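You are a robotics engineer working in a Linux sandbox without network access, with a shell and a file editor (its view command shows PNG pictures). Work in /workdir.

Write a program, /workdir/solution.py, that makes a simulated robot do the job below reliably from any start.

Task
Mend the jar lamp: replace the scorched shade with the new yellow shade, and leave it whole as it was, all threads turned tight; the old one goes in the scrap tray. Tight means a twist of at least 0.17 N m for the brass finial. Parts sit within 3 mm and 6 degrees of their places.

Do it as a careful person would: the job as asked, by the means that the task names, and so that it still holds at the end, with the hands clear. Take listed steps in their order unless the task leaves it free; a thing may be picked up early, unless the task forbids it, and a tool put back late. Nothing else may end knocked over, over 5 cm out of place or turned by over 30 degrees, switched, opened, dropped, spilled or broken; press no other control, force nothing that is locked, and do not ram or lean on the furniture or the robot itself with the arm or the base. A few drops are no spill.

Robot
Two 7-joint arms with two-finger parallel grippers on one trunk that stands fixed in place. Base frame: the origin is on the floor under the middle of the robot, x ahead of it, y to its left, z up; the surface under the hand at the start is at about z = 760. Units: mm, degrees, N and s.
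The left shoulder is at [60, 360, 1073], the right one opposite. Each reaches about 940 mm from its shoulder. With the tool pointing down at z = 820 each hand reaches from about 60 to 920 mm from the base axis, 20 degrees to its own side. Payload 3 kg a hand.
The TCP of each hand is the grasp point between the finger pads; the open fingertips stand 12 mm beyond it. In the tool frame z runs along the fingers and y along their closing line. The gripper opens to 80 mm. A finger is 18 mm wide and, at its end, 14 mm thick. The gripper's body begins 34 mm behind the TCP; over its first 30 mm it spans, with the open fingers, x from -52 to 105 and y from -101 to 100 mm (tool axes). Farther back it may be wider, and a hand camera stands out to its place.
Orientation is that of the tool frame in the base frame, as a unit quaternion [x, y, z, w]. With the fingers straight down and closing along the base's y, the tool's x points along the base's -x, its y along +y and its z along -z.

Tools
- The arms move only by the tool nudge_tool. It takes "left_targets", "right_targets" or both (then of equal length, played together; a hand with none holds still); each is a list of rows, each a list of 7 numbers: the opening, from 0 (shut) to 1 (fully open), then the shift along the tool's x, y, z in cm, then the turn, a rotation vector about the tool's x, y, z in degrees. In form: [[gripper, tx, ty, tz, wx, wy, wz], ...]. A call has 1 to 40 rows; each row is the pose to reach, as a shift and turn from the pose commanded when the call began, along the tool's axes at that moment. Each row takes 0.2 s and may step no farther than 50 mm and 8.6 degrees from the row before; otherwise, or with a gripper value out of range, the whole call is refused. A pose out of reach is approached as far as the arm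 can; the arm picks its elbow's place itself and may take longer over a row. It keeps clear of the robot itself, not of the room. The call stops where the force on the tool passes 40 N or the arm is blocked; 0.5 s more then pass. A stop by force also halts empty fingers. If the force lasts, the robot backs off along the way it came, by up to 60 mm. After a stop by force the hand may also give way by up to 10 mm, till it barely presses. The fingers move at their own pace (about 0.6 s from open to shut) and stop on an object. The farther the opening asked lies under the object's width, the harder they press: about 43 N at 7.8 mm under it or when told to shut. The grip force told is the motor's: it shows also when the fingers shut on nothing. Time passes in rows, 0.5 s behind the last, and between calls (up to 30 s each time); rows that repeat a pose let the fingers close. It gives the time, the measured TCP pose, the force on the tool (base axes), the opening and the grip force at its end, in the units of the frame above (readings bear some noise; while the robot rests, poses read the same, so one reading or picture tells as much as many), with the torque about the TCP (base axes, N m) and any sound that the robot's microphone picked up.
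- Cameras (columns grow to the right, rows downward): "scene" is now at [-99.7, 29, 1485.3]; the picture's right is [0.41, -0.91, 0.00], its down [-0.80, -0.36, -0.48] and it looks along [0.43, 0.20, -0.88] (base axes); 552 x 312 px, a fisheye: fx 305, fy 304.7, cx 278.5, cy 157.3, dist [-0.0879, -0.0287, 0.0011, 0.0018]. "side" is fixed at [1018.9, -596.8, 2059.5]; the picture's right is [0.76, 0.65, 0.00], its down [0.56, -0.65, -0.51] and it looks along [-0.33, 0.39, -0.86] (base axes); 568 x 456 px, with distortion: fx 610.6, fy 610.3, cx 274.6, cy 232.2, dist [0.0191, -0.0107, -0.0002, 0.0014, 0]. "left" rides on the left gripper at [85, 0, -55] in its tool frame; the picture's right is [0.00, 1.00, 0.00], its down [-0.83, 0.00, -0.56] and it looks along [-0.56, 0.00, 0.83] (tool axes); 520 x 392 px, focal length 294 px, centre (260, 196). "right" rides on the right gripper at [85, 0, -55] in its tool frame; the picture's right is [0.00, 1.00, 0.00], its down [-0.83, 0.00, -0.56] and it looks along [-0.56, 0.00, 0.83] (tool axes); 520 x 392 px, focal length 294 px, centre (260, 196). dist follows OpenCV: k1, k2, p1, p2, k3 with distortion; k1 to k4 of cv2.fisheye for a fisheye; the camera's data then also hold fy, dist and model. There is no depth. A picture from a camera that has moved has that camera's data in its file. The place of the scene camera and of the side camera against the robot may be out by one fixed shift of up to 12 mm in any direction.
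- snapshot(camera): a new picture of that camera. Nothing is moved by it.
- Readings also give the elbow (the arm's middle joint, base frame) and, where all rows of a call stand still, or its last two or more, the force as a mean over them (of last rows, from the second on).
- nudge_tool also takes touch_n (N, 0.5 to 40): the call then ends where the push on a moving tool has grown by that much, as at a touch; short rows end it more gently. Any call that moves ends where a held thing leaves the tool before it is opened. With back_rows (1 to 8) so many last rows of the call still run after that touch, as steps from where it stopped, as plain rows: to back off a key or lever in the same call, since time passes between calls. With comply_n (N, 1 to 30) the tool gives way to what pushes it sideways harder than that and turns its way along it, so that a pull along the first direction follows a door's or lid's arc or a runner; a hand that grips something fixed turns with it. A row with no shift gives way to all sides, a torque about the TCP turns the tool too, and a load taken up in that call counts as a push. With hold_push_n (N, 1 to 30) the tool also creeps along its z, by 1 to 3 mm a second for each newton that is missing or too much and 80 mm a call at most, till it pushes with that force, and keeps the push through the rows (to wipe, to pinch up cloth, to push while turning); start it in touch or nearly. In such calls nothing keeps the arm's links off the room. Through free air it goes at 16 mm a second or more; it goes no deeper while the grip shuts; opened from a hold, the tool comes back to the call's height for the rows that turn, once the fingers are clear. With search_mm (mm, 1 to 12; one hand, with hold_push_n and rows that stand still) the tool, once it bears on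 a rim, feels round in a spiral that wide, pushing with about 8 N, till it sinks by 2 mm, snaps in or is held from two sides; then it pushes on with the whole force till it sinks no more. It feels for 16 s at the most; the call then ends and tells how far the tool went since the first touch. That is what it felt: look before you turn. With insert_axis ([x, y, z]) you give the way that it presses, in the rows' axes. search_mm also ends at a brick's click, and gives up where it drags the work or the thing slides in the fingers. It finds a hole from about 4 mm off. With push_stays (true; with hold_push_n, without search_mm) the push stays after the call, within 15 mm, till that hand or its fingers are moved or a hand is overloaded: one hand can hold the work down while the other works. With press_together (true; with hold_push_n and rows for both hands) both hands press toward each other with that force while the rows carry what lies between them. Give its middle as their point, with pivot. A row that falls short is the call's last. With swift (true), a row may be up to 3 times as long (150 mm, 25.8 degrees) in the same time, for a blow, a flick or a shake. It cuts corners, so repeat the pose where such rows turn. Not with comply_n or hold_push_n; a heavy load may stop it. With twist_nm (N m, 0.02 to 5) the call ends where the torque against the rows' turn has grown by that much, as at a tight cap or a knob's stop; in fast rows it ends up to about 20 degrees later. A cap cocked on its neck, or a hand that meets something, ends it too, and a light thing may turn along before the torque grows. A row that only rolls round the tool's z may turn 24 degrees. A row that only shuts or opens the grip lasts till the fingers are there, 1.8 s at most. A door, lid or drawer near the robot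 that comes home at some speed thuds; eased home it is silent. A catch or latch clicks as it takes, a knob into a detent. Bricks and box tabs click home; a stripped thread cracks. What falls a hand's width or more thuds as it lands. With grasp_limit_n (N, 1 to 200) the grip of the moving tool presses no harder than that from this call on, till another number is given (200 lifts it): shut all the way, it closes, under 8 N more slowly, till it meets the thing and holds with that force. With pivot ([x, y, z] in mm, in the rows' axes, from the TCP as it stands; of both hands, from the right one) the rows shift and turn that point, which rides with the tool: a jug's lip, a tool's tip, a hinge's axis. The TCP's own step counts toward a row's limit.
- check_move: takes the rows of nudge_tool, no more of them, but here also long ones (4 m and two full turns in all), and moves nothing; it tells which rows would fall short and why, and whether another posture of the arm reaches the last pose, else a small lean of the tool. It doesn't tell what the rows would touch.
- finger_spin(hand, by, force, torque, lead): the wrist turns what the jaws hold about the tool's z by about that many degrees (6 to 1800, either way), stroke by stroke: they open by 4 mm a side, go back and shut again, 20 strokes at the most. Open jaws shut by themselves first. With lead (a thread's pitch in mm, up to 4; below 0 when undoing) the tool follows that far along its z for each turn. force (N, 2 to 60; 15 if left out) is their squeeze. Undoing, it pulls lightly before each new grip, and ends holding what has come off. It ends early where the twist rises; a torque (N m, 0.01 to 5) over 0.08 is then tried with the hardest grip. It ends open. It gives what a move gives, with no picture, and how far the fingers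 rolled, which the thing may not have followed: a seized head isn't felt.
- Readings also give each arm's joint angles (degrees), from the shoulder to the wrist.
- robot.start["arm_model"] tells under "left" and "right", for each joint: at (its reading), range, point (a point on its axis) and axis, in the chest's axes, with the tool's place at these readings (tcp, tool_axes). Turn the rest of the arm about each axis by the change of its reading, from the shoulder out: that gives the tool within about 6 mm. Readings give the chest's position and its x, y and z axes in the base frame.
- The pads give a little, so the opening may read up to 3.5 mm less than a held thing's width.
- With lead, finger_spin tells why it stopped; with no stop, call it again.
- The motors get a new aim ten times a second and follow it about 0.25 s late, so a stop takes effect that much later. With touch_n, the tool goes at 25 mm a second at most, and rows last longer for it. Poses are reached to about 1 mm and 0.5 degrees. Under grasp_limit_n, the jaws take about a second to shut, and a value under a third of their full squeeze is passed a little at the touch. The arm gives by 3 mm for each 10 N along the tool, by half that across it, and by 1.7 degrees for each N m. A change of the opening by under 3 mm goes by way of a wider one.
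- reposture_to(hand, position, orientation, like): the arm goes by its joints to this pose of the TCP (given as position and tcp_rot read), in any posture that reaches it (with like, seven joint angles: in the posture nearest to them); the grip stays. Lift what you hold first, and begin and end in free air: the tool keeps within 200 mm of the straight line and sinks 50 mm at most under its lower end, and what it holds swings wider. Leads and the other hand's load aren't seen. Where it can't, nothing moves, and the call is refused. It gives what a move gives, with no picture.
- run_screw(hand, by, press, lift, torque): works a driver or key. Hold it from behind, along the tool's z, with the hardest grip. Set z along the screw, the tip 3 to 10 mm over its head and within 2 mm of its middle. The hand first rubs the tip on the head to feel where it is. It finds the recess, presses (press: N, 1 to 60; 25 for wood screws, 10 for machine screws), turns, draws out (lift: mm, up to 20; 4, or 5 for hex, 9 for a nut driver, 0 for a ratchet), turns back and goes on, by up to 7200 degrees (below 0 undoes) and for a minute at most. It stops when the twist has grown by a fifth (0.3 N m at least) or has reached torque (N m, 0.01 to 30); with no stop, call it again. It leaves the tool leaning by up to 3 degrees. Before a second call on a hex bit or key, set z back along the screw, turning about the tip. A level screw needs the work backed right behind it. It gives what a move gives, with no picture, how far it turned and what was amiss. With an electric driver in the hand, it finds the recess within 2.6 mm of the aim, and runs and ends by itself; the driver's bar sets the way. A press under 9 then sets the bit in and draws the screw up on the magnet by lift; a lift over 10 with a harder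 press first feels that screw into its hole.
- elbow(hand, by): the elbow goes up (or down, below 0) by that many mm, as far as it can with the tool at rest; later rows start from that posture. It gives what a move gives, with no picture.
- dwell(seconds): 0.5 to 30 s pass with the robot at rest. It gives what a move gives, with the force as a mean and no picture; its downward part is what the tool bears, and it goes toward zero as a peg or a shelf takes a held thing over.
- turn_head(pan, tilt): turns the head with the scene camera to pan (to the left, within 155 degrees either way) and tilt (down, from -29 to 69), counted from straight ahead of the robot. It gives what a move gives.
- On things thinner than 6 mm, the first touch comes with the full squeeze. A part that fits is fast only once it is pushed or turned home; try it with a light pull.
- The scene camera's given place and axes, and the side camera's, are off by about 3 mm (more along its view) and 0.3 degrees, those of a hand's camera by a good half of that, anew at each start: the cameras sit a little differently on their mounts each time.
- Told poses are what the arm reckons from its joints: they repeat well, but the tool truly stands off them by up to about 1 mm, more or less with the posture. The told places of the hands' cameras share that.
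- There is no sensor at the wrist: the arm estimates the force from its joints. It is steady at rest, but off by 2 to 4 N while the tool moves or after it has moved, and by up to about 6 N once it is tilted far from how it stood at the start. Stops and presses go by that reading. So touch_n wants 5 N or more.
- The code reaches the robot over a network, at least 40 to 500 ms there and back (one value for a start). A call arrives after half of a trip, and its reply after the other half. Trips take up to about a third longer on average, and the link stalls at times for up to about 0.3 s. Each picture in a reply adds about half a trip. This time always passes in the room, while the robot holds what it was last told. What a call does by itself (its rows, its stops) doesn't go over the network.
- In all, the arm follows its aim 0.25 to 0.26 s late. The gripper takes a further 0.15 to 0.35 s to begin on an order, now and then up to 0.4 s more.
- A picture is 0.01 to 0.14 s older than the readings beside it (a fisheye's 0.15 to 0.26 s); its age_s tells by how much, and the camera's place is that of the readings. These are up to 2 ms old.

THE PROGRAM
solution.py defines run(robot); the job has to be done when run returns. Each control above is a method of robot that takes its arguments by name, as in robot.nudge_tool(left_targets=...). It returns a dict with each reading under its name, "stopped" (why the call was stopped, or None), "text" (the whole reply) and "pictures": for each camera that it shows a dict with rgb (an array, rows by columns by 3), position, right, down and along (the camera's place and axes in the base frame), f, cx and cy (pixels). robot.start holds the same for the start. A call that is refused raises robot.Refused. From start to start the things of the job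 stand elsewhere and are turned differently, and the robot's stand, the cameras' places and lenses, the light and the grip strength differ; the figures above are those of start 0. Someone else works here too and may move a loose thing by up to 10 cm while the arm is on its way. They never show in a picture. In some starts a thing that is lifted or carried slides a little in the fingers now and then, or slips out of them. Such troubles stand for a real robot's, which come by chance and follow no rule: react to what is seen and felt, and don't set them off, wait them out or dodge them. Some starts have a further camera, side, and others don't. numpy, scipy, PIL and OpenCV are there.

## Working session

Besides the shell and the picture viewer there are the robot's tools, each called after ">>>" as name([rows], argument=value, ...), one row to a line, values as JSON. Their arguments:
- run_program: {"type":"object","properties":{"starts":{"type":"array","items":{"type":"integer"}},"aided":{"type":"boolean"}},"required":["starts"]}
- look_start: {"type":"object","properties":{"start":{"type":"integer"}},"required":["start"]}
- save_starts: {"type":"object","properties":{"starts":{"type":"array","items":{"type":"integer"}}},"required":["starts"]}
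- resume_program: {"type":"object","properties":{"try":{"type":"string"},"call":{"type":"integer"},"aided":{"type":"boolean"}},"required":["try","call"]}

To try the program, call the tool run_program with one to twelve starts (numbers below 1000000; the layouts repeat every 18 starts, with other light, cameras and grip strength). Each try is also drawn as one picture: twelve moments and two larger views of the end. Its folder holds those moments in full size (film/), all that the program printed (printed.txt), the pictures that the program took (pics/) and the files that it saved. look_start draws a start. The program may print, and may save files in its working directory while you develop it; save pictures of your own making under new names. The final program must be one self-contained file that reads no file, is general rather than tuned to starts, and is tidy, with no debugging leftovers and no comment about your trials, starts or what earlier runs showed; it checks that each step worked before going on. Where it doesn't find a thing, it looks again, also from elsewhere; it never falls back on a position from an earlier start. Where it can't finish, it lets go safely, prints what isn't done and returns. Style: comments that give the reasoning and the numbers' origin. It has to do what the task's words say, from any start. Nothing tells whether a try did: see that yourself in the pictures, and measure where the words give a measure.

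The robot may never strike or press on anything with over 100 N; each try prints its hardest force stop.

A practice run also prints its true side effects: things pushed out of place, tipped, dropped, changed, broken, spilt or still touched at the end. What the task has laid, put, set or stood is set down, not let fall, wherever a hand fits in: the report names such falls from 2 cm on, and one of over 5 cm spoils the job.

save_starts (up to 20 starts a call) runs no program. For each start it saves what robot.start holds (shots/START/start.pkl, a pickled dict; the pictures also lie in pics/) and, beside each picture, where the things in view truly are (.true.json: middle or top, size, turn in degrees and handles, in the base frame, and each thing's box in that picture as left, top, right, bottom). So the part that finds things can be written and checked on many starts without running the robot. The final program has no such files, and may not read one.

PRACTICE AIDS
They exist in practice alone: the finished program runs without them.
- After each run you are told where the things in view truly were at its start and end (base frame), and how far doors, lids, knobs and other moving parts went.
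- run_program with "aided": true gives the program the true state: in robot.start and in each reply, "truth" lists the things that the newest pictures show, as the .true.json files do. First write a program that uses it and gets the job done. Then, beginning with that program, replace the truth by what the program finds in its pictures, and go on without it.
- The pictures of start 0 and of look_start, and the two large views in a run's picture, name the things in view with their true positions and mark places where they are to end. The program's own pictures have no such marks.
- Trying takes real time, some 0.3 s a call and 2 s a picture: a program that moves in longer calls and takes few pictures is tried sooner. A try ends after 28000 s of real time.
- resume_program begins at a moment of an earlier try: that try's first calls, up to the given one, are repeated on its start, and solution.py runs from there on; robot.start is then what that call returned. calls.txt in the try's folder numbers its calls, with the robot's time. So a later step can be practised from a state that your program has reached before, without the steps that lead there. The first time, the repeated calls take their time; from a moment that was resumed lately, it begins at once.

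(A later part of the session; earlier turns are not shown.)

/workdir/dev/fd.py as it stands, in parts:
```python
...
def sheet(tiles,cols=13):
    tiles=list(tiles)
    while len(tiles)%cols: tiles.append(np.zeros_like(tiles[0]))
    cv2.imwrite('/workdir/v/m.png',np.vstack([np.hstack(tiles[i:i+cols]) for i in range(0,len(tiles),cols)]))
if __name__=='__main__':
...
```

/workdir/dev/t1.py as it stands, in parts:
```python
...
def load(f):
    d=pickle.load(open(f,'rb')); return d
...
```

```bash
cd /workdir && sed -n 381,760p src/d_job.py
```

```text
            self.inspect(self.nearest_hand(self.tray.p), self.old)
            if not self.is_scrapped():
                raise Setback('the scorched shade does not stand in the tray')

    def is_scrapped(self):
        pose = self.old.pose
        return (self.is_in_tray(pose.p, SHADE_RADIUS - 6) and abs(pose.p[2] - IN_TRAY) < 3
                and pose.tilt < 4)

    def fit_new_shade(self):
        if not self.is_seated(self.new):
            if self.finial.dropped:
                self.rescue_finial()
            plan = self.plan_carry(self.new, self.lamp.p, self.spoke_yaw)
            self.inspect_bare_lamp(plan[0] if plan else self.nearest_hand(self.lamp.p))
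            hand, goal = self.fetch_shade(self.new, self.lamp.p, self.spoke_yaw)
            self.seat_shade(hand, goal)
            self.inspect(hand, self.new)
            if not self.is_seated(self.new):
                raise Setback('the yellow shade is not seated on the lamp')

    # -- The finial

    def see_stud(self, view):
        """Notes whether the finial is on the lamp in the view, and how far over the hub."""
        pose, self.gap = find_finial_on_stud(view, self.lamp), None
        if pose:
            self.finial.pose, self.gap = pose, max(pose.p[2] - self.lamp.p[2] - HUB_TOP, 0)

    def watch_lamp(self, hand, shade):
        """A look from where the hand is: the lamp's place and turn, and the finial on it."""
        view = hand.look()
        guess = best_spoke_yaw(view, self.lamp)     # a shade spins freely once the finial is loose
        evidence, pose = settle_shade(view, guess, self.shape_at(ON_LAMP), LEVEL)
        if evidence > LIKELY:
            self.lamp = shade.pose = pose
            self.see_stud(view)
        if evidence < LIKELY or self.gap is None:
            raise Setback('the lamp is not as it was a moment ago')

    def head_grip(self, hand, wrist):
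        height = self.lamp.p[2] + HUB_TOP + self.gap + HEAD_GRIP
        return hand.above(at_height(self.finial.pose.p, height), wrist)

    def grip_head(self, hand, shade, wrist, tare=False):
        """Shuts the fingers on the finial on the lamp, well centred lest they drag the lamp."""
        hand.set_fingers(FINIAL_OPENING)
        if np.linalg.norm(hand.pose.p - self.head_grip(hand, wrist).p) < 6:
            # After a push the arm's aim lies deeper than the hand, and the next move goes there.
            hand.roll(wrist - hand.wrist(hand.pose), after_lift=BACK_OFF)
        else:
            self.travel(hand, self.head_grip(hand, wrist).shifted(30 * UP))
        self.watch_lamp(hand, shade)
        if tare:
            hand.tare()
        goal = self.head_grip(hand, wrist)
        if not hand.reaches(goal, short=4):
            raise GiveUp('the finial is out of reach')
        if hand.pose.p[2] > goal.p[2] + 20 and hand.feel_toward(goal.shifted(5 * UP)) > 4:
            raise Setback('the fingers met something beside the finial')
        hand.go_exactly(goal)
        hand.set_fingers(0)
        if abs(hand.width - HEAD_WIDTH) > 3:
            raise Setback("the fingers are not on the finial's head")

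    def loosen(self, hand, angle):
        """The first degrees of a stroke, while the finial may still be tight."""
        yaw = self.lamp.yaw
        for step in (0, 0, 0, *[angle / 4] * 4):
            hand.bear_down(step)
        hand.ease_off()
        self.watch_lamp(hand, self.old)
        if abs(wrap(self.lamp.yaw - yaw, 120)) > angle / 2:
            hand.roll(-wrap(self.lamp.yaw - yaw, 120), pace=4)
            raise Setback('the lamp turned along with the finial')

    def unscrew(self, hand):
        for count in range(20):
            self.grip_head(hand, self.old, -STROKE / 2, tare=count == 0)
            gap, slowly = self.gap, 28 * (count == 0)
            if slowly:
                self.loosen(hand, slowly)
            hand.roll(STROKE - slowly)
            if gap > THREAD_PITCH * THREAD_TURNS - 0.5 and self.comes_off(hand):
                return
        raise Setback('the finial does not come off')

    def comes_off(self, hand):
        """A light pull: on the last of the thread it meets the lamp's weight, about 12 N."""
        hand.rest()
        before = hand.read('force')[2]
        if hand.feel_toward(hand.pose.shifted(14 * UP), pace=2) > 4:
            return False
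        hand.rest()
        if hand.read('force')[2] < before - 8:
            hand.go(hand.pose.shifted(-14 * UP), pace=2)
            return False
        self.gap = None
        hand.load, hand.held = self.finial, upright(-HEAD_GRIP * UP)
        return True

    def low_merit(self, hand, pose, opening):
        """The merit of a pose down at the table; None if the hand doesn't fit or reach there."""
        if not hand.reaches(pose):
            return None
        body = np.vstack([hand.body(pose @ upright(back * UP), opening) for back in (0, APPROACH)])
        clearance = self.clearance(body)
        if clearance < 3:
            return None
        return (min(clearance, 30) + min(hand.to_spare(pose), 30) / 3
                + 30 * self.table.is_bare(body[body[:, 2] < TABLE + 40])
                - abs(hand.wrist(pose) - hand.wrist(hand.pose)) / 50)

    def best_in_reach(self, choices):
        """Of (merit, hand, pose, ...) the best that the arm can do, without the merit."""
        for _, hand, pose, *rest in sorted(choices, key=lambda choice: -choice[0])[:40]:
            if pose.tilt < 5 or hand.can_go(pose):
                return hand, pose, *rest
        return None

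    def see_held_finial(self, hand):
        """Measures how the finial sits in the fingers, and gives the view."""
        view = hand.look()
        self.finial.pose = find_finial_in_hand(view, hand.pose @ hand.held)
        hand.held = hand.pose.inverse() @ self.finial.pose
        return view

    def finial_rests(self, hand, spot):
        """(merit, hand, pose) for the ways to leave the held finial on that spot."""
        for wrist, pitch in product(range(-135, 136, 15), range(-36, 61, 2)):
            attitude = hand.above(spot, wrist).R @ turn([0, pitch, 0]) @ hand.held.R
            lowest = (np.vstack(FINIAL_PIECES) @ attitude[2]).min()
            rest = Pose(spot - at_height(HEAD_GRIP * attitude[:, 2], lowest), attitude)
            if rest.tilt < 15:      # it tips over from 22 degrees on; from less it rocks upright
                worth = 200 - 8 * rest.tilt
            elif abs(rest.tilt - 90) < 6:       # or else lying so that the next grip can right it
                worth = -abs(hand.wrist(upright(spot, heading(-attitude[:, 2])))) / 2 - abs(pitch) / 4
            else:
                continue
            pose = rest @ hand.held.inverse()
            merit = self.low_merit(hand, pose, hand.width + 16)
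            if merit is not None:
                yield worth + merit, hand, pose

    def put_finial_down(self, hand):
        """On a bare spot in reach of the lamp's hand; standing, if the way it is held allows."""
        unfit = []
        for _ in range(5):
            spot = self.free_spot(self.finial, [hand, self.nearest_hand(self.lamp.p)],
                                  hand.pose.p, unfit)
            unfit.append(spot)
            self.travel(hand, hand.above(at_height(spot, ON_LAMP + 30), 0), pace=25)
            view = self.see_held_finial(hand)
            rest = self.best_in_reach(self.finial_rests(hand, spot))
            if rest and view.mean(view.wood | view.dark, spot + square_grid(24, 4)) > 0.8:
                hand.go(rest[1].shifted(170 * UP))
                hand.go(rest[1].shifted(20 * UP), pace=25)
                hand.feel_toward(rest[1].shifted(-8 * UP), pace=3)
                self.finial.pose, self.finial.dropped = hand.pose @ hand.held, False
                self.release(hand, hand.width + 16)
                return
        raise Setback('no spot was found for the finial')

    def take_finial_off(self):
        hand = self.nearest_hand(self.lamp.p)
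        self.inspect(hand, self.old)
        if self.gap is not None:
            self.unscrew(hand)
            self.put_finial_down(hand)

    def finial_grips(self, hand):
        """(merit, hand, pose, opening) for the ways to take the loose finial."""
        finial = self.finial.pose
        lying = finial.tilt > 45
        # The camera lets the hand lean 34 degrees its way and the block 56 the other way. Taken
        # at the one end and left at the other, a lying finial is stood upright.
        for angle, pitch in product(range(0, 360, 15), (-34, -24, -12, 0, 15, 30, 45)):
            skew = abs(wrap(angle, 180)) * lying
            if lying:
                worth = (100 + 4 * (-pitch - 24) if angle == 0 and pitch < -20
                         else -abs(pitch) / 2 - 2 * abs(wrap(skew, 90)))
            else:
                worth = 200 - 2 * abs(pitch)
            opening = FINIAL_OPENING if skew < 20 else LENGTHWISE_OPENING
            middle = Pose(finial.place((HEAD_GRIP if skew < 20 else 18) * UP),
                          about_z(heading(-finial.R[:, 2]) + angle) @ turn([0, pitch, 0]))
            # The pads are 18 mm wide, so they may be 6 mm off its middle. On a lying finial they
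            # stay 5.5 mm short of it, so that the fingertips clear the table.
            for aside in (0, -6, 6):
                pose = middle @ upright([aside, 0, 5.5 * lying])
                merit = self.low_merit(hand, pose, opening)
                if merit is not None:
                    worth += 60 * (hand is self.nearest_hand(self.lamp.p)) - 3 * abs(aside)
                    yield worth + merit, hand, pose, opening
                    break

    def pick_finial(self):
        """Takes the loose finial up, and gives the hand that holds it."""
        self.inspect_finial()
        way = self.best_in_reach(chain(*map(self.finial_grips, self.hands)))
        if way is None:
            raise Hidden('the finial lies where the fingers cannot get at it')
        (hand, grip, opening), expected = way, self.finial.pose
        hand.set_fingers(opening)
        self.travel(hand, grip @ upright(APPROACH * UP))
        evidence, pose = settle_finial(hand.look(), expected, 7.5)
        if evidence < LIKELY:
            raise Setback('the finial has been moved')
        grip = grip.shifted(pose.place(HEAD_GRIP * UP) - expected.place(HEAD_GRIP * UP))
        hand.go_exactly(grip @ upright(30 * UP))
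        if hand.feel_toward(grip) > 4:
            raise Setback('the fingers met something beside the finial')
        hand.set_fingers(0)
        if hand.width < 12:
            raise Setback('the fingers missed the finial')
        if pose.tilt > 45:      # the pads swing it round, to lie along them or from one to the other
            swing = wrap(grip.yaw - heading(pose.R[:, 2]) + 90 * (hand.width > 30), 180)
            pose = upright(grip.p, swing) @ pose.shifted(-grip.p)
        hand.load, hand.held = self.finial, hand.pose.inverse() @ pose
        hand.go(hand.pose @ upright(APPROACH * UP), pace=10)
        return hand

    def fetch_finial(self, hand):
        """Gets the finial into that hand, in line with the fingers."""
        for _ in range(5):
            taker = self.pick_finial()
            if taker is hand and hand.held.tilt < 10:
                return
            self.put_finial_down(taker)
        raise Setback('the finial does not stay standing')

    def rescue_finial(self):
        """A dropped finial may lie so near the jar that a shade would bar the way to it."""
        try:
            self.put_finial_down(self.pick_finial())
        except Hidden:
            self.finial.dropped = False     # it may come to light when the shade is lifted

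    def set_finial_on_stud(self, hand):
        """The finial finds the stud from 1 mm off, but the hub shows the stud's place only to
        within its own play of 2 mm. So the places around the hub's middle are tried as well."""
        def over_hub(gap, aside=0.0):
            yaw = hand.above(self.lamp.p, STROKE / 2).yaw + hand.held.yaw
            return upright(self.lamp.p + (HUB_TOP + gap) * UP + aside, yaw) @ hand.held.inverse()

        self.travel(hand, over_hub(45), pace=25)
        evidence, lamp = settle_shade(self.see_held_finial(hand), self.lamp,
                                      self.shape_at(ON_LAMP), LEVEL)
        if evidence < SURE:
            raise Setback('the lamp is not where it was')
        self.lamp = self.new.pose = lamp
        for aside in (0 * UP, *circle(1.5, 0, 3)[0], *-circle(1.5, 0, 3)[0]):
            hand.go_exactly(over_hub(STUD_HEIGHT + 3, aside))
            hand.feel_toward(over_hub(2, aside), pace=2)
            self.see_stud(hand.look())
            if self.gap is not None and self.gap < THREAD_PITCH * THREAD_TURNS + 3:
                hand.load = None
                return
            self.gap = None
            hand.rise(hand.pose.p[2] + 4)
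        raise Setback('the finial missed the stud')

    def bring_finial(self, hand):
        try:
            self.fetch_finial(hand)
        except Hidden:
            if apart(self.finial.pose.p, self.lamp.p) < 2 * SHADE_RADIUS:    # the shade is in the way
                spot = self.free_spot(self.new, [hand], self.lamp.p)
                self.stand_shade(*self.fetch_shade(self.new, at_height(spot, ON_TABLE)))
                self.finial.dropped = True
            raise
        self.set_finial_on_stud(hand)

    def tighten(self, hand):
        """One stroke in small steps, until the twist is twice what is asked. With a weak grip the
        pads slide before that, which shows as the push makes them slide down as well; or else
        the lamp turns along. Gives the twist reached; None if the finial ran free to the end."""
        for _ in range(3):
            hand.bear_down()
        top, yaw, turned, twists = hand.pose.p[2], self.lamp.yaw, 0, [0.0]
        reached = None
        while reached is None and turned < STROKE:
            before, step = hand.pose.p, 5 if twists[-1] > STIFF else 9
            hand.bear_down(-step)
            turned += step
            twists.append(hand.strain[3])
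            if twists[-1] > STIFF or apart(hand.pose.p, before) > 1:
                self.watch_lamp(hand, self.new)
            slid = top - hand.pose.p[2] - THREAD_PITCH * turned / 360
            if (np.mean(twists[-4:]) > 2 * TIGHT or slid > 2.5
                    or abs(wrap(self.lamp.yaw - yaw, 120)) > 8):
                reached = np.mean(twists[1:][-4:])
        hand.ease_off()
        return reached

    def fasten_finial(self):
        hand = self.nearest_hand(self.lamp.p)
        self.fit_new_shade()
        self.inspect(hand, self.new)
        if self.gap is None:
            self.bring_finial(hand)
        for _ in range(12):
            self.grip_head(hand, self.new, STROKE / 2)
            if self.gap < THREAD_PITCH * STROKE / 360 + GAP_ERROR:
                break
            hand.roll(-STROKE, hold_push_n=8, twist_nm=0.25)
        else:
            raise Setback('the finial does not come down')
        twists = []
        for count in range(8):
            self.grip_head(hand, self.new, STROKE / 2, tare=count == 0 or bool(twists))
            twists += filter(None, [self.tighten(hand)])
            if len(twists) == 3 or max(twists, default=0) > TIGHT + TWIST_MARGIN:
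                break
        self.release(hand, FINIAL_OPENING)
        if max(twists, default=0) < TIGHT:
            raise GiveUp('the finial does not get tight')
        print(f'The finial stood a twist of {max(twists):.2f} N m.')

    # -- The whole

    def check(self):
        self.inspect(self.nearest_hand(self.lamp.p), self.new)
        if not self.is_seated(self.new) or self.gap is None or self.gap > GAP_ERROR + 1:
            raise GiveUp('the lamp is not whole')

    def put_down(self):
        """Leaves both hands empty and open, above everything."""
        for hand in self.hands:
            if hand.load is self.finial:
                self.put_finial_down(hand)
            elif hand.load:
                hand.rise(CARRY)
                spot = at_height(self.free_spot(hand.load, [hand], hand.pose.p), ON_TABLE)
                goals = self.shade_goals(hand, hand.held.inverse(), spot)
                self.stand_shade(hand, max(goals, key=lambda pair: pair[0])[1])
            else:
                if hand.opening == 0:
                    hand.set_fingers(hand.width + 22)
                hand.rise(TRAVEL, pace=15)

    def persist(self, step, attempts=8):
        for attempt in range(attempts):
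            try:
                if attempt:
                    self.put_down()
                return step()
            except Setback as trouble:
                print(f'Setback: {trouble}.')
                last = trouble
        raise GiveUp(last)


def run(robot):
    job = Job(robot)
    steps = [('find the lamp, the yellow shade and the tray', job.survey),
             ('take the finial off', job.take_finial_off),
             ('put the scorched shade in the tray', job.scrap_old_shade),
             ('seat the yellow shade on the lamp', job.fit_new_shade),
             ('screw the finial on tight', job.fasten_finial),
             ('check the lamp', job.check)]
    try:
        while steps:
            job.persist(steps[0][1])
            print(f'Done: {steps.pop(0)[0]}.')
    except GiveUp as reason:
        print(f'Stopped, as {reason}. Not done: {"; ".join(name for name, _ in steps)}.')
    try:
        job.persist(job.put_down, attempts=3)
        for hand in job.hands:
            job.park(hand)
    except (GiveUp, Setback) as reason:
        print(f'The hands could not be cleared, as {reason}.')
```

```bash
cd /workdir && cat src/z_debug.py dev/fault.py dev/lg.py dev/tt.py dev/ld.py dev/ed.py; tail -12 solution.py
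```

```text
# ======== development hook (not part of the final program)
import pickle as _pk, traceback as _tb, sys as _sys, time as _time
_LOG = open('log.txt', 'w'); _T = {}; _ST = {'n': 0, 't': 0}
def _log(*a):
    _LOG.write(f"[{_ST['t']:6.1f}] " + ' '.join(str(x) for x in a) + '\n'); _LOG.flush()
def _r(v, n=1): return '(' + ','.join(f'{x:.{n}f}' for x in v) + ')'
def _ps(p): return f'{_r(p.p)} yaw {p.yaw:.1f} tilt {p.tilt:.1f}'
def _truth(rep):
    t = rep.get('truth')
    if t:
        _ST['seen'] = [th['name'] for th in (t['things'] if isinstance(t, dict) else t)]
        for th in (t['things'] if isinstance(t, dict) else t):
            if 'centre' in th and 'peg' not in th['name']:
                key = (th['centre'], th.get('yaw'), th.get('tilt'))
                if _T.get(th['name'], {}).get('key') != key:
                    _log('      TRUTH', th['name'], key)
                _T[th['name']] = dict(th, key=key)
class _Robot:
    def __init__(s, r): s._r = r; s.start = r.start; s.Refused = r.Refused; s.calls = 0
    def __getattr__(s, name):
        f = getattr(s._r, name)
        def g(**kw):
            rep = f(**kw); s.calls += 1
            _ST['t'] = rep.get('time', _ST['t'])
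            if name == 'nudge_tool':
                h = 'left' if 'left_targets' in kw else 'right'; _ST['h'] = h
                rows = kw[h + '_targets']; P = Pose(np.array(rep[h + '_position']), Rotation.from_quat(rep[h + '_tcp_rot']).as_matrix() @ FLIP)
                extra = [l for l in rep['text'].split('\n') if l and not l.startswith(('left', 'right', 'chest', 'head', 'time'))]
                _log(f'#{s.calls}', h[0], len(rows), 'rows', _r(rows[-1]), {k: (round(v, 2) if isinstance(v, float) else v) for k, v in kw.items() if 'targets' not in k} or '', '->', _ps(P), 'F', _r(rep[h + '_force']), 'Tz', rep[h + '_torque'][2], 'w', rep[h + '_gripper_width'], rep[h + '_grip_force'], 'j7', rep[h + '_joint angles'][6], extra or '')
            elif name == 'dwell' and kw['seconds'] > 0.6:
                h = _ST['h']; _log(f'#{s.calls} dwell F', _r(rep[h + '_force']), 'T', _r(rep[h + '_torque'], 2))
            elif name == 'snapshot':
                _log(f'#{s.calls} snapshot', kw['camera'], 'view', _ST['n'])
            _truth(rep)
            return rep
        return g
_look = Hand.look
def _dlook(self):
    v = _look(self)
    _pk.dump({'eye': v.eye, 'hand': tuple(self.pose), 'width': self.width, 'side': self.side, 'truth': dict(_T), 'seen': _ST.get('seen'), 'tag': _ST.get('tag'), 'hands': {k: v for k, v in self.readings.items() if k.endswith(('position', 'tcp_rot', 'width'))}, 'pic': _ST['pic']}, open(f"view_{_ST['n']:03d}.pkl", 'wb'))
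    _ST['n'] += 1
    return v
Hand.look = _dlook
_vinit = View.__init__
def _dinit(self, picture, eye, in_the_way): _ST['pic'] = picture; _vinit(self, picture, eye, in_the_way)
View.__init__ = _dinit
def _wrap_fn(name):
    f = globals()[name]
    def g(*a, **k):
        _ST['d'] = _ST.get('d', 0) + 1; t0 = _time.process_time()
        try: out = f(*a, **k)
        finally: _ST['d'] -= 1
        if _ST['d'] == 0:
            if isinstance(out, list): txt = ' | '.join(f'{e:.2f} {_ps(p)}' for e, p in sorted(out, key=lambda q: -q[0])[:3])
            elif isinstance(out, Pose): txt = _ps(out)
            elif isinstance(out, tuple): txt = f'{out[0]:.2f} {_ps(out[1])}'
            else: txt = out
            _log('   ', name, txt, f'({_time.process_time() - t0:.1f}s)')
        return out
    globals()[name] = g
for _n in [n for n in list(globals()) if n.startswith(('find_', 'settle_')) or n in ('finial_gap', 'rim_yellowness')]: _wrap_fn(_n)
def _wrap_m(cls, name):
    f = getattr(cls, name)
    def g(self, *a, **k):
        _log('>>', name, *[getattr(x, 'side', getattr(x, 'name', '')) for x in a])
        try: out = f(self, *a, **k)
        except (Setback, GiveUp) as e:
            _log('!!', name, type(e).__name__, e); raise
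        if name == 'correct_mount': _log('    mount', _r(self.mount - CAMERA_MOUNT, 2))
        if name == 'tare': _log('    idle', _r(self.idle, 2))
        if name == 'tighten': _log('    reached', out)
        if name == 'free_spot': _log('    spot', _r(out))
        if name in ('see_held_shade', 'see_held_finial'): _log('    held', _ps(a[0].held))
        return out
    setattr(cls, name, g)
_wrap_m(Hand, 'correct_mount'); _wrap_m(Hand, 'tare')
for _n, _f in list(vars(Job).items()):
    if callable(_f) and not _n.startswith(('_', 'is_')) and _n not in ('park', 'travel', 'nearest_hand', 'overviews', 'standing_things', 'clearance', 'shape_at', 'shade_grips', 'shade_goals', 'head_grip', 'see_stud', 'lamp_push', 'twist', 'persist', 'look_down', 'plan_carry', 'finial_grips', 'finial_rests', 'best_in_reach', 'lookout', 'low_merit', 'finials_in'):
        _wrap_m(Job, _n)
_run = run
def run(robot):
    r = _Robot(robot); _truth(robot.start)
    try: _run(r)
    except Exception: _log(_tb.format_exc()); raise
    finally: print('calls', r.calls, 'views', _ST['n'], 't', _ST['t'])

# fault injection (practice only): FAULTS = function(rng) -> list of (part name, carry number, nudge number)
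_call = Hand.call; _F = {'carry': {}, 'k': 0, 'last': None}
def _fcall(self, control, **arguments):
    out = _call(self, control, **arguments)
    if 'plan' not in _F:
        _F['plan'] = FAULTS(np.random.default_rng(int(np.asarray(self.robot.start['pictures']['left']['rgb'], int).sum()))); print('faults', _F['plan'])
    if self.load is None:
        if all(h.load is None for h in _F.setdefault('hands', set()) | {self}): _F['last'] = None
        return out
    _F.setdefault('hands', set()).add(self)
    if _F['last'] is not self.load:
        _F['last'] = self.load; _F['k'] = 0; _F['carry'][self.load.name] = _F['carry'].get(self.load.name, 0) + 1
    if any(k.endswith('targets') for k in arguments):
        _F['k'] += 1
        if (self.load.name, _F['carry'][self.load.name], _F['k']) in _F['plan']:
            _log('FAULT', self.load.name, _r(self.pose.p))
            for o in ((self.width + 14) / 80, 0):
                rep = self.robot.nudge_tool(**{self.side + '_targets': [[o, 0, 0, 0, 0, 0, 0]]})
            return _call(self, self.robot.dwell, seconds=0.5)
    return out
Hand.call = _fcall
"""compact log: lg.py run from_regex [n] [skip_regex]"""
import sys,re
L=open(f'/workdir/runs/{sys.argv[1]}/log.txt').read().split('\n')
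a=sys.argv[2]; n=int(sys.argv[3]) if len(sys.argv)>3 else 40
skip=sys.argv[4] if len(sys.argv)>4 else 'NOPE'
i=next(k for k,l in enumerate(L) if (float(l[1:7])>=float(a) if a.replace('.','').isdigit() and l else re.search(a,l)))
for l in [l for l in L[i:] if not re.search(skip,l)][:n]:
    l=re.sub(r' +',' ',l); l=re.sub(r"\[.stopped in row \d+ \(\w+ hand\): (.{25}).*",r'STOP \1',l); l=re.sub(r' j7 \S+','',l); l=re.sub(r' \(\d+\.\ds\)','',l)
    l=re.sub(r' rows \(.*?\)','',l).replace("'hold_push_n'",'P').replace("'push_stays': True",'').replace('.0,',',').replace('.0]',']')
    print(l[:200])
"""tightening summary"""
import sys,re
for run in sys.argv[1:]:
    print('==',run); lamp=fin=None; last=None; on=False; out=[]; eng=None; y0=None
    for l in open(f'/workdir/runs/{run}/log.txt'):
        m=re.search(r'TRUTH (blue jar lamp|brass finial) \(\[(.*?)\], (\S+),',l)
        if m:
            if m[1][1]=='l': lamp=(eval(m[2]),float(m[3])); y0=y0 or lamp
            else: fin=(eval(m[2]),float(m[3]))
            continue
        if '>> set_finial_on_stud' in l: on=True; eng=None
        if on and eng is None and '>> grip_head' in l: eng=fin[1]-lamp[1]; out.append(f'engaged: lamp {lamp[1]-y0[1]:.0f}')
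        if on and '>> tighten' in l: out.append('\n T:'); n=0
        if on and '#' in l:
            if last and eng is not None and 'push_stays' in last:
                mm=re.search(r'-> \((.*?)\) yaw (\S+).*F (\S+) Tz (\S+) w \S+ (\S+)',last)
                past=-((fin[1]-lamp[1]-eng+180)%360-180)
                if -15<past<60 and fin[0][2]<944.6: out.append(f'{past:.0f}/{lamp[1]-y0[1]:.0f}/{float(mm[1].split(",")[2])%10:.1f}/{mm[4]}')
                g=mm[5]
            last=l
    print(' '.join(out),'grip',g if on and eng is not None else '', 'drift',lamp[0][0]-y0[0][0],lamp[0][1]-y0[0][1])
import sys,glob,pickle,importlib,time
sys.path.insert(0,'/workdir/dev')
_ns={}
import os
for f in sorted(glob.glob('/workdir/src/[a-y]_*.py')): exec(compile(open(f).read(),f,'exec'),globals())
CAMT=np.array([[0,1,0],[-0.8274,0,-0.5615],[-0.5615,0,0.8274]])
def fingers_(w):
    out=[]
    for s in (1,-1):
        for secs in ((((-10,10),(0,15),9),((-10,10),(0,15),-10)),(((-10,10),(4,15),-8),((-12,12),(14,30),-36))):
            out.append(np.array([[x,s*(w/2+y),z] for xs,ys,z in secs for x in xs for y in ys],float))
    return out
def old_view(f,off=(0,0,0)):
    d=pickle.load(open(f,'rb')); pic=d['pic']; h='left' if '_left_' in f else 'right'; rep=d['rep']
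    tool=Pose(np.array(rep[h+'_position'],float),Rotation.from_quat(rep[h+'_tcp_rot']).as_matrix())
    v=View(pic,tool.place(np.array([85,0,-55.])+off),[tool.place(p) for p in fingers_(rep[h+'_gripper_width'])])
    v.rgb=pic['rgb']; v.tool=tool
    return v,d['truth']
def draw(view,items,sc=2,box=None):
    im=view.rgb[:,:,::-1].astype(np.float32)*(0.6+0.4*view.clear[...,None])
    im=cv2.resize(im.astype(np.uint8),None,fx=sc,fy=sc,interpolation=cv2.INTER_CUBIC)
    for shape,pose in items:
        for u in view.project(view.outline(shape,pose)[0]): cv2.circle(im,tuple(int(v) for v in np.round((u+0.5)*sc-0.5)),1,(255,0,255),-1)
    if box: im=im[box[1]*sc:box[3]*sc,box[0]*sc:box[2]*sc]
    return im
def new_view(f):
    d=pickle.load(open(f,'rb')); hp=Pose(*d['hand'])
    v=View(d['pic'],d['eye'],[hp.place(p) for p in finger_pieces(d['width'])]); v.rgb=np.asarray(d['pic']['rgb']); v.hand=hp; v.width=d['width']
    return v,d['truth']

def sub(path, pairs):
    s=open(path).read()
    for a,b in pairs:
        assert s.count(a)==1,(path,a,s.count(a))
        s=s.replace(a,b)
    open(path,'w').write(s)
def between(path,a,b,new):
    s=open(path).read(); i=s.index(a); j=s.index(b,i) if b else len(s); open(path,'w').write(s[:i]+new+s[j:])
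A,V,H,J=('/workdir/src/'+n for n in ('a_head.py','b_vision.py','c_arm.py','d_job.py'))
        _F['last'] = self.load; _F['k'] = 0; _F['carry'][self.load.name] = _F['carry'].get(self.load.name, 0) + 1
    if any(k.endswith('targets') for k in arguments):
        _F['k'] += 1
        if (self.load.name, _F['carry'][self.load.name], _F['k']) in _F['plan']:
            _log('FAULT', self.load.name, _r(self.pose.p))
            for o in ((self.width + 14) / 80, 0):
                rep = self.robot.nudge_tool(**{self.side + '_targets': [[o, 0, 0, 0, 0, 0, 0]]})
            return _call(self, self.robot.dwell, seconds=0.5)
    return out
Hand.call = _fcall
def FAULTS(rng):
    return [[('finial', 1, 1)], [('finial', 1, 1)], [('finial', 2, 3)], [('finial', 2, 4)]][rng.integers(4)]
```

```bash
cd /workdir && cat runs/025_start200/printed.txt | head -30; grep -n "TRUTH blue jar" runs/025_start200/log.txt | awk 'NR<4||NR%6==0' | cut -c1-120 | head -40
```

```text
faults [('finial', 1, 1)]
Done: find the lamp, the yellow shade and the tray.
Setback: the finial has left the fingers.
Done: take the finial off.
Done: put the scorched shade in the tray.
Done: seat the yellow shade on the lamp.
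Setback: the lamp is not as it was a moment ago.
Setback: the lamp is not as it was a moment ago.
Setback: the lamp is not as it was a moment ago.
The finial stood a twist of 0.35 N m.
Done: screw the finial on tight.
Done: check the lamp.
calls 590 views 76 t 788.8
1:[   0.0]       TRUTH blue jar lamp ([553.0, 173.0, 849.0], -56.0, 0)
68:[  60.1]       TRUTH blue jar lamp ([553.0, 173.0, 850.0], -55.0, 0)
73:[  61.4]       TRUTH blue jar lamp ([553.0, 173.0, 850.0], -56.0, 0)
97:[  74.8]       TRUTH blue jar lamp ([552.0, 173.0, 850.0], -55.0, 0)
160:[ 124.7]       TRUTH blue jar lamp ([553.0, 173.0, 849.0], -55.0, 0)
202:[ 160.7]       TRUTH blue jar lamp ([552.0, 173.0, 850.0], -55.0, 0)
277:[ 214.0]       TRUTH blue jar lamp ([553.0, 173.0, 849.0], -55.0, 0)
549:[ 418.1]       TRUTH blue jar lamp ([553.0, 174.0, 849.0], 163.0, 0)
640:[ 498.4]       TRUTH blue jar lamp ([554.0, 175.0, 849.0], 162.0, 0)
824:[ 614.6]       TRUTH blue jar lamp ([554.0, 174.0, 849.0], 161.0, 0)
854:[ 630.5]       TRUTH blue jar lamp ([554.0, 174.0, 849.0], 161.0, 0)
962:[ 697.9]       TRUTH blue jar lamp ([554.0, 175.0, 849.0], 161.0, 0)
```

```bash
cd /workdir && sed -n 470,580p runs/025_start200/log.txt | sed -E "s/ +/ /g; s/ j7 \S+//; s/\(\d+\.\ds\)//" | cut -c1-210
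```

```text
[ 362.4] >> release left 
[ 364.1] #251 l 1 rows (0.3,0.0,0.0,0.0,0.0,0.0,0.0) -> (556.9,130.5,928.0) yaw -85.5 tilt 0.4 F (0.3,-0.4,-0.3) Tz -0.06 w 23.9 0.0 
[ 365.5] #252 l 4 rows (0.3,0.0,0.0,-4.5,0.0,0.0,0.0) -> (556.6,130.6,973.3) yaw -85.5 tilt 0.4 F (-1.2,-0.2,-2.2) Tz -0.12 w 23.9 0.0 
[ 365.5] >> inspect left yellow shade
[ 366.6] #253 l 2 rows (0.3,0.0,0.0,-4.2,0.0,0.0,0.0) -> (556.6,130.5,1014.4) yaw -85.5 tilt 0.4 F (-0.3,0.5,-0.5) Tz -0.14 w 23.9 0.0 
[ 367.7] #254 l 2 rows (0.3,4.5,0.1,-0.0,0.1,-0.4,-0.0) -> (554.1,175.0,1015.4) yaw -85.5 tilt 0.5 F (1.2,-1.4,0.5) Tz 0.01 w 23.9 0.1 
[ 368.5] #255 l 1 rows (0.3,0.0,-0.0,2.0,-0.4,0.2,-0.0) -> (553.3,174.7,995.4) yaw -85.5 tilt 0.2 F (0.7,0.5,0.3) Tz -0.04 w 23.9 0.0 
[ 369.7] #257 snapshot left view 38
[ 369.7] >> spot_shade yellow shade
[ 369.7] settle_shade 0.74 (553.6,174.6,935.2) yaw -85.6 tilt 0.3 (0.1s)
[ 369.7] find_finial_on_stud None (0.0s)
[ 369.7] >> fasten_finial
[ 369.7] >> fit_new_shade
[ 369.7] >> inspect left yellow shade
[ 370.9] #258 l 1 rows (0.3,-0.0,0.0,0.0,0.2,0.0,0.0) -> (553.5,175.0,994.5) yaw -85.5 tilt 0.0 F (0.1,-0.8,-0.2) Tz -0.04 w 23.9 0.0 
[ 372.1] #260 snapshot left view 39
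[ 372.1] >> spot_shade yellow shade
[ 372.1] settle_shade 0.74 (553.8,174.6,935.3) yaw -85.6 tilt 0.3 (0.1s)
[ 372.1] find_finial_on_stud None (0.0s)
[ 372.1] >> bring_finial left
[ 372.1] >> fetch_finial left
[ 372.1] >> pick_finial
[ 372.1] >> inspect_finial
[ 372.1] >> look_for_finial 
[ 373.4] #261 l 1 rows (0.3,-0.0,0.0,-2.0,0.0,-0.0,0.0) -> (553.8,174.1,1014.8) yaw -85.5 tilt 0.0 F (1.2,0.5,-1.8) Tz -0.04 w 23.9 0.0 
[ 375.0] #262 l 5 rows (0.3,-4.7,18.9,-0.0,0.0,0.0,-6.0) -> (745.8,141.9,1015.2) yaw -79.4 tilt 0.2 F (0.6,-0.4,0.8) Tz -0.14 w 23.9 0.1 
[ 375.0] TRUTH kit box lid ([1022.0, 261.0, 914.0], None, None)
[ 376.1] #263 l 2 rows (0.3,-0.0,-0.0,5.6,0.0,-0.2,0.1) -> (746.2,143.0,959.5) yaw -79.4 tilt 0.2 F (0.5,-1.0,0.3) Tz -0.09 w 23.9 0.1 
[ 377.3] #265 snapshot left view 40
[ 377.3] find_finial 0.84 (750.6,115.4,760.0) yaw 1.3 tilt 0.0 | 0.62 (755.2,129.3,772.0) yaw 100.1 tilt 90.0 | 0.56 (747.7,128.9,772.0) yaw 110.7 tilt 90.0 (2.0s)
[ 381.1] #266 l 1 rows (0.5,0.0,0.0,0.0,0.0,0.0,0.0) -> (746.1,142.9,959.3) yaw -79.4 tilt 0.2 F (0.4,-1.4,-0.5) Tz -0.22 w 39.9 0.0 
[ 382.3] #267 l 3 rows (0.5,0.0,0.0,-5.6,0.0,0.0,0.0) -> (745.9,143.0,1014.6) yaw -79.4 tilt 0.1 F (0.6,-0.6,-2.3) Tz -0.08 w 39.9 0.1 
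[ 384.0] #268 l 5 rows (0.5,-2.8,-0.0,-0.0,0.1,-0.0,-36.7) -> (750.2,115.0,1014.8) yaw -42.9 tilt 0.2 F (0.1,1.1,-0.6) Tz -0.04 w 39.9 0.0 
[ 385.6] #269 l 5 rows (0.5,-0.0,0.0,19.4,0.1,-0.1,-0.2) -> (751.2,114.7,822.0) yaw -42.6 tilt 0.3 F (-0.6,0.7,0.0) Tz -0.15 w 39.9 0.1 
[ 386.9] #271 snapshot left view 41
[ 386.9] settle_finial 0.80 (750.4,114.9,760.0) yaw -0.0 tilt 0.0 (0.0s)
[ 388.0] #272 l 1 rows (0.5,0.0,-0.0,0.7,-0.3,0.2,0.2) -> (751.0,114.6,814.8) yaw -43.1 tilt 0.3 F (-0.2,-0.7,0.2) Tz -0.13 w 39.9 0.1 
[ 389.9] #273 l 6 rows (0.5,0.1,-0.0,3.0,0.0,-0.3,-0.3) {'touch_n': 6.0} -> (751.0,114.8,785.5) yaw -42.7 tilt 0.3 F (0.2,0.2,0.6) Tz -0.07 w 39.9 0.1 
[ 391.1] #274 l 1 rows (0.0,0.0,0.0,0.0,0.0,0.0,0.0) -> (750.8,114.9,785.3) yaw -42.7 tilt 0.3 F (0.4,0.0,0.7) Tz -0.02 w 23.9 43.9 
[ 392.6] #275 l 4 rows (0.0,-0.0,0.0,-3.6,-0.0,0.0,0.0) -> (750.5,115.1,820.9) yaw -42.7 tilt 0.3 F (0.0,0.7,-2.0) Tz -0.11 w 23.9 44.0 
[ 392.6] TRUTH brass finial ([751.0, 115.0, 813.0], -42.0, 0)
[ 392.6] >> set_finial_on_stud left
[ 394.9] #276 l 8 rows (0.0,-0.1,0.0,-19.4,0.0,0.0,0.0) -> (750.2,115.4,1014.6) yaw -42.7 tilt 0.2 F (0.5,-0.8,-1.2) Tz -0.14 w 23.9 44.0 
[ 394.9] TRUTH brass finial ([751.0, 115.0, 1007.0], -42.0, 0)
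[ 398.7] #277 l 15 rows (0.0,18.5,-9.0,-0.1,-0.5,0.1,-112.1) -> (554.1,174.2,1015.5) yaw 69.4 tilt 0.1 F (0.3,0.0,-0.9) Tz -0.25 w 23.9 44.3 
[ 398.7] TRUTH brass finial ([554.0, 175.0, 1008.0], 70.0, 0)
[ 399.6] #278 l 1 rows (0.0,-0.1,0.1,1.9,-0.0,-0.3,-0.0) -> (554.0,174.8,997.3) yaw 69.4 tilt 0.6 F (1.2,1.1,-0.7) Tz -0.01 w 23.9 43.4 
[ 399.6] TRUTH brass finial ([554.0, 175.0, 990.0], 70.0, 0)
[ 399.6] >> see_held_finial left
[ 400.8] TRUTH brass finial ([554.0, 175.0, 989.0], 70.0, 0)
[ 400.8] #280 snapshot left view 42
[ 400.8] find_finial_in_hand (553.2,175.1,971.8) yaw 112.0 tilt 0.9 (0.0s)
[ 400.8] held (-0.1,0.3,-24.8) yaw 42.7 tilt 1.3
[ 400.8] settle_shade 0.76 (553.6,173.9,935.5) yaw -86.0 tilt 0.0 (0.1s)
[ 402.2] #281 l 2 rows (0.0,0.1,-0.1,2.8,-0.9,0.3,-0.0) -> (554.2,173.4,969.5) yaw 69.9 tilt 0.8 F (-0.2,1.0,-1.2) Tz -0.03 w 23.9 43.9 
[ 402.2] TRUTH brass finial ([554.0, 174.0, 962.0], 70.0, 1)
[ 403.1] #282 l 1 rows (0.0,-0.0,-0.0,0.1,-0.4,0.0,0.6) -> (554.7,173.3,968.2) yaw 69.2 tilt 1.5 F (0.0,-0.2,-1.2) Tz 0.06 w 23.9 44.1 
[ 403.1] TRUTH brass finial ([555.0, 174.0, 960.0], 70.0, 1)
[ 404.9] #283 l 8 rows (0.0,-0.0,-0.0,1.4,0.2,0.1,-0.1) {'touch_n': 6.0} -> (554.2,173.6,961.7) yaw 69.3 tilt 1.6 F (-0.5,0.6,-1.2) Tz 0.02 w 23.9 44.5 ["stopped in row 6 (left hand): the force on the tool chan
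[ 404.9] TRUTH brass finial ([554.0, 174.0, 954.0], 70.0, 1)
[ 406.4] #284 l 4 rows (0.0,-0.0,-0.0,0.8,0.4,0.0,-0.0) {'touch_n': 6.0} -> (554.0,174.0,958.6) yaw 69.2 tilt 0.8 F (-1.1,-1.6,-0.1) Tz -0.01 w 23.9 44.2 ["stopped in row 4 (left hand): the force on the tool ch
[ 406.4] TRUTH blue jar lamp ([553.0, 174.0, 850.0], 163.0, 0)
[ 406.4] TRUTH yellow shade ([555.0, 175.0, 890.0], -175.0, 0)
[ 406.4] TRUTH brass finial ([554.0, 174.0, 951.0], 70.0, 0)
[ 407.6] #286 snapshot left view 43
[ 407.6] find_finial_on_stud (553.7,173.7,933.5) yaw -86.0 tilt 0.0 (0.0s)
[ 407.6] >> grip_head left yellow shade 
[ 409.1] #287 l 1 rows (0.5,0.0,0.0,0.0,0.0,0.0,0.0) -> (555.1,174.2,958.6) yaw 69.2 tilt 0.8 F (-0.8,-1.1,-1.1) Tz -0.11 w 39.9 0.2 
[ 409.1] TRUTH blue jar lamp ([553.0, 175.0, 849.0], 163.0, 0)
[ 409.1] TRUTH yellow shade ([554.0, 175.0, 890.0], -175.0, 0)
[ 409.1] TRUTH brass finial ([553.0, 175.0, 950.0], 70.0, 0)
[ 410.2] #288 l 2 rows (0.5,0.0,0.0,-1.1,0.0,0.0,-0.2) -> (555.2,174.1,969.9) yaw 69.2 tilt 0.8 F (-1.0,0.1,-0.4) Tz -0.25 w 39.9 0.0 
[ 410.2] >> watch_lamp left yellow shade
[ 411.4] #290 snapshot left view 44
[ 411.4] settle_shade 0.79 (553.5,173.8,935.3) yaw -86.0 tilt 0.0 (0.1s)
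[ 411.4] find_finial_on_stud (552.9,173.9,932.6) yaw -86.0 tilt 0.0 (0.0s)
[ 412.6] #291 l 1 rows (0.5,0.1,0.2,1.2,0.8,0.3,-0.1) -> (552.8,173.7,957.4) yaw 69.3 tilt 0.5 F (-0.7,-0.7,1.3) Tz -0.04 w 39.9 0.1 
[ 413.9] #292 l 1 rows (0.0,0.0,0.0,0.0,0.0,0.0,0.0) -> (552.7,173.7,957.7) yaw 69.3 tilt 0.2 F (-2.4,0.0,1.0) Tz -0.06 w 23.9 44.1 
[ 418.1] #293 l 12 rows (0.0,0.0,0.0,0.0,0.0,0.0,270.0) {'hold_push_n': 8, 'twist_nm': 0.25} -> (553.4,173.9,956.6) yaw 159.4 tilt 0.1 F (0.1,1.9,7.6) Tz -0.13 w 23.9 43.9 
[ 418.1] TRUTH blue jar lamp ([553.0, 174.0, 849.0], 163.0, 0)
[ 418.1] TRUTH yellow shade ([554.0, 175.0, 890.0], -176.0, 0)
[ 418.1] TRUTH brass finial ([553.0, 174.0, 950.0], 160.0, 0)
[ 418.1] >> grip_head left yellow shade 
[ 419.8] #294 l 1 rows (0.5,0.0,0.0,0.0,0.0,0.0,0.0) -> (553.3,173.9,956.5) yaw 159.4 tilt 0.1 F (1.0,-1.2,-1.1) Tz -0.02 w 39.9 0.0 
[ 423.0] #295 l 13 rows (0.5,0.0,0.0,-1.1,0.0,0.0,-270.0) -> (552.7,173.4,963.9) yaw 69.6 tilt 0.4 F (1.6,0.2,-1.3) Tz -0.23 w 39.9 0.0 
[ 423.0] >> watch_lamp left yellow shade
[ 424.2] #297 snapshot left view 45
[ 424.2] settle_shade 0.78 (553.3,173.8,935.5) yaw -86.1 tilt 0.0 (0.1s)
[ 424.2] find_finial_on_stud (552.6,174.0,932.1) yaw -86.1 tilt 0.0 (0.0s)
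[ 425.5] #298 l 1 rows (0.5,-0.1,0.0,0.7,0.4,0.0,-0.1) -> (552.3,174.8,956.3) yaw 69.5 tilt 0.1 F (-0.4,-0.2,1.0) Tz -0.06 w 39.9 0.1 
[ 426.4] #299 l 1 rows (0.5,0.1,-0.1,-0.1,-0.1,-0.1,0.2) -> (552.9,173.7,957.3) yaw 69.5 tilt 0.1 F (0.7,-0.4,-1.1) Tz -0.03 w 39.9 0.0 
[ 427.7] #300 l 1 rows (0.0,0.0,0.0,0.0,0.0,0.0,0.0) -> (552.6,173.8,957.2) yaw 69.5 tilt 0.1 F (-0.3,0.9,-1.3) Tz 0.09 w 23.9 43.7 
[ 431.6] #301 l 12 rows (0.0,0.0,0.0,0.0,0.0,0.0,270.0) {'hold_push_n': 8, 'twist_nm': 0.25} -> (553.6,174.1,956.4) yaw 159.2 tilt 0.1 F (-0.6,1.6,7.8) Tz -0.24 w 23.9 44.1 
[ 431.6] TRUTH blue jar lamp ([553.0, 174.0, 849.0], 162.0, 0)
[ 431.6] TRUTH brass finial ([553.0, 174.0, 949.0], -111.0, 0)
[ 431.6] >> grip_head left yellow shade 
[ 433.3] #302 l 1 rows (0.5,0.0,0.0,0.0,0.0,0.0,0.0) -> (553.6,174.2,956.3) yaw 159.3 tilt 0.0 F (-1.5,0.3,-1.0) Tz -0.23 w 39.9 0.0 
[ 436.6] #303 l 13 rows (0.5,0.0,0.0,-1.1,0.0,0.0,-270.1) -> (553.0,173.7,964.0) yaw 70.0 tilt 0.3 F (1.0,1.1,0.0) Tz -0.19 w 39.9 0.1 
[ 436.6] >> watch_lamp left yellow shade
[ 437.8] #305 snapshot left view 46
[ 437.8] settle_shade 0.79 (553.9,173.8,935.5) yaw -86.2 tilt 0.0 (0.1s)
[ 437.8] find_finial_on_stud (553.0,174.1,931.4) yaw -86.2 tilt 0.0 (0.0s)
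[ 439.0] #306 l 1 rows (0.5,-0.0,0.0,0.8,0.1,0.3,0.1) -> (552.9,174.0,955.8) yaw 69.5 tilt 0.4 F (0.2,0.1,-0.1) Tz -0.27 w 39.9 0.1 
[ 440.3] #307 l 1 rows (0.0,0.0,0.0,0.0,0.0,0.0,0.0) -> (552.9,174.1,956.2) yaw 69.5 tilt 0.3 F (-1.9,0.4,-0.1) Tz -0.11 w 23.9 44.2 
[ 444.3] #308 l 12 rows (0.0,0.0,0.0,0.0,0.0,0.0,270.0) {'hold_push_n': 8, 'twist_nm': 0.25} -> (553.4,174.2,955.4) yaw 159.3 tilt 0.3 F (0.3,1.8,7.3) Tz -0.06 w 23.9 44.3 
[ 444.3] TRUTH brass finial ([553.0, 174.0, 948.0], -21.0, 0)
[ 444.3] >> grip_head left yellow shade 
[ 446.0] #309 l 1 rows (0.5,0.0,0.0,0.0,0.0,0.0,0.0) -> (553.4,174.3,955.3) yaw 159.3 tilt 0.3 F (0.4,-0.1,-0.2) Tz -0.11 w 39.9 0.0 
[ 449.3] #310 l 13 rows (0.5,0.0,0.0,-1.1,0.0,0.0,-270.1) -> (552.8,174.0,961.9) yaw 69.8 tilt 0.4 F (0.8,0.0,-1.1) Tz 0.08 w 39.9 0.2 
[ 449.3] >> watch_lamp left yellow shade
[ 450.5] #312 snapshot left view 47
```

```bash
cd /workdir && grep -n "FAULT" runs/025_start20*/log.txt | cut -c1-140; python3 dev/lg.py 025_start200 comes_off 45 'find_|settle' | cut -c1-170
```

```text
runs/025_start200/log.txt:231:[ 179.1] FAULT finial (553.2,173.0,1015.1)
runs/025_start201/log.txt:225:[ 188.0] FAULT finial (504.8,131.1,1016.0)
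runs/025_start202/log.txt:420:[ 350.8] FAULT finial (637.5,215.8,1014.9)
runs/025_start203/log.txt:417:[ 309.8] FAULT finial (630.9,13.0,995.1)
runs/025_start204/log.txt:467:[ 383.8] FAULT finial (584.1,37.8,996.2)
runs/025_start205/log.txt:407:[ 310.8] FAULT finial (586.7,-66.1,1014.1)
runs/025_start206/log.txt:416:[ 318.8] FAULT finial (707.5,-115.1,1014.6)
runs/025_start207/log.txt:210:[ 181.8] FAULT finial (573.2,142.1,1014.8)
runs/025_start208/log.txt:412:[ 351.1] FAULT finial (757.7,15.2,1014.2)
runs/025_start209/log.txt:434:[ 343.0] FAULT finial (616.8,46.6,1014.4)
[ 158.1] >> comes_off left
[ 160.7] #107 l 8 {'touch_n': 6.0} -> (552.2,172.2,958.0) yaw 69.0 tilt 0.0 F (-1.7,-1.5,0.6) Tz -0.21 w 23.9 44.2 STOP the force on the tool cha
[ 160.7] TRUTH blue jar lamp ([552, 173, 850], -55, 0)
[ 160.7] TRUTH brass finial ([552, 173, 950], -55, 0)
[ 161.9] #108 l 8 {'touch_n': 6.0} -> (552.7,172.5,958.1) yaw 69.0 tilt 0.1 F (-2.7,-1.7,0.4) Tz -0.14 w 23.9 44.1 STOP the force on the tool cha
[ 161.9] TRUTH blue jar lamp ([553, 173, 850], -55, 0)
[ 161.9] TRUTH brass finial ([553, 173, 951], -55, 0)
[ 161.9] >> grip_head left scorched shade 
[ 163.2] #109 l 1 -> (553.8,172.7,958.2) yaw 69.0 tilt 0.1 F (1,-0.7,0.1) Tz 0.0 w 39.9 0.1 
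[ 163.2] TRUTH blue jar lamp ([552, 173, 849], -55, 0)
[ 163.2] TRUTH brass finial ([552, 173, 950], -55, 0)
[ 166.5] #110 l 13 -> (553,172.6,969.1) yaw 159.1 tilt 0.3 F (0,-0.9,0.0) Tz 0.18 w 39.9 0.0 
[ 166.5] >> watch_lamp left scorched shade
[ 167.6] #112 snapshot left view 16
[ 168.9] #113 l 1 -> (553.3,172.6,958.1) yaw 159.1 tilt 0.3 F (0.6,-1,0.2) Tz -0.09 w 39.9 0.0 
[ 170.3] #114 l 1 -> (553.2,172.5,958.2) yaw 159.1 tilt 0.3 F (-0.1,-1.5,-0.4) Tz -0.13 w 23.9 44.3 
[ 173.3] #115 l 12 -> (553,172.2,958.3) yaw 69.1 tilt 0.3 F (-3.2,0.6,-0.2) Tz -0.11 w 23.6 43.9 
[ 173.3] TRUTH blue jar lamp ([553, 173, 850], -55, 0)
[ 173.3] TRUTH brass finial ([553, 173, 951], -145, 0)
[ 173.3] >> comes_off left
[ 176.8] #117 l 8 {'touch_n': 6.0} -> (553.4,172.8,972.2) yaw 69.1 tilt 0.2 F (0.1,-0.3,-0.9) Tz -0.27 w 23.6 44.3 
[ 176.8] TRUTH blue jar lamp ([552, 173, 849], -55, 0)
[ 176.8] TRUTH brass finial ([554, 174, 965], -145, 0)
[ 177.9] TRUTH brass finial ([554, 174, 964], -145, 0)
[ 177.9] >> put_finial_down left
[ 177.9] >> free_spot finial 
[ 177.9] spot (740,85,760.0)
[ 179.1] #119 l 2 -> (553.2,173,1015.1) yaw 69.1 tilt 0.3 F (0.5,0.3,-0.4) Tz -0.07 w 23.6 43.9 
[ 179.1] TRUTH brass finial ([554, 174, 1008], -145, 0)
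[ 179.1] FAULT finial (553.2,173,1015.1)
[ 180.3] #120 l 1 -> (553.1,173.1,1014.8) yaw 69.1 tilt 0.2 F (-0.1,0.5,-0.7) Tz -0.01 w 37.6 0.0 
[ 180.3] TRUTH brass finial ([552, 173, 950], -143, 0)
[ 181.6] #121 l 1 -> (553,173.1,1014.8) yaw 69.1 tilt 0.2 F (-0.2,1,-0.6) Tz 0.03 w 0.0 34.3 
[ 182.8] !! put_finial_down Setback the finial has left the fingers
[ 182.8] !! take_finial_off Setback the finial has left the fingers
[ 182.8] >> put_down
[ 184] #123 l 1 -> (553,173.1,1014.8) yaw 69.1 tilt 0.2 F (-0.5,0.9,-0.7) Tz -0.03 w 22.0 0.2 
[ 184] >> take_finial_off
[ 184] >> inspect left scorched shade
[ 184.9] #124 l 1 -> (553.1,172.4,995.9) yaw 69.1 tilt 0.3 F (0.3,-0.7,-0.4) Tz -0.23 w 22.0 0.0 
[ 186.1] #126 snapshot left view 17
[ 186.1] >> spot_shade scorched shade
[ 186.1] >> unscrew left
[ 186.1] >> grip_head left scorched shade 
[ 187.8] #127 l 1 -> (553.2,172.4,995.6) yaw 69.0 tilt 0.3 F (0.8,-1.9,-0.7) Tz -0.21 w 39.9 0.1 
```

```bash
cd /workdir && cat > dev/vw.py <<'E'
"""montage of views: vw.py run cols scale n n n"""
import sys,pickle,numpy as np,cv2
run,cols,sc=sys.argv[1],int(sys.argv[2]),float(sys.argv[3])
ims=[]
for n in sys.argv[4:]:
    d=pickle.load(open(f'/workdir/runs/{run}/view_{int(n):03d}.pkl','rb'))
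    im=cv2.resize(np.asarray(d['pic']['rgb'])[:,:,::-1].copy(),None,fx=sc,fy=sc,interpolation=cv2.INTER_CUBIC)
    cv2.putText(im,str(n),(5,20),0,0.7,(255,0,255),2); ims.append(im)
while len(ims)%cols: ims.append(0*ims[0])
cv2.imwrite('/workdir/v/m.png',np.vstack([np.hstack(ims[i:i+cols]) for i in range(0,len(ims),cols)]))
E
python3 dev/vw.py 025_start200 2 1.2 42 43 44 45
```

```text
(no output)
```

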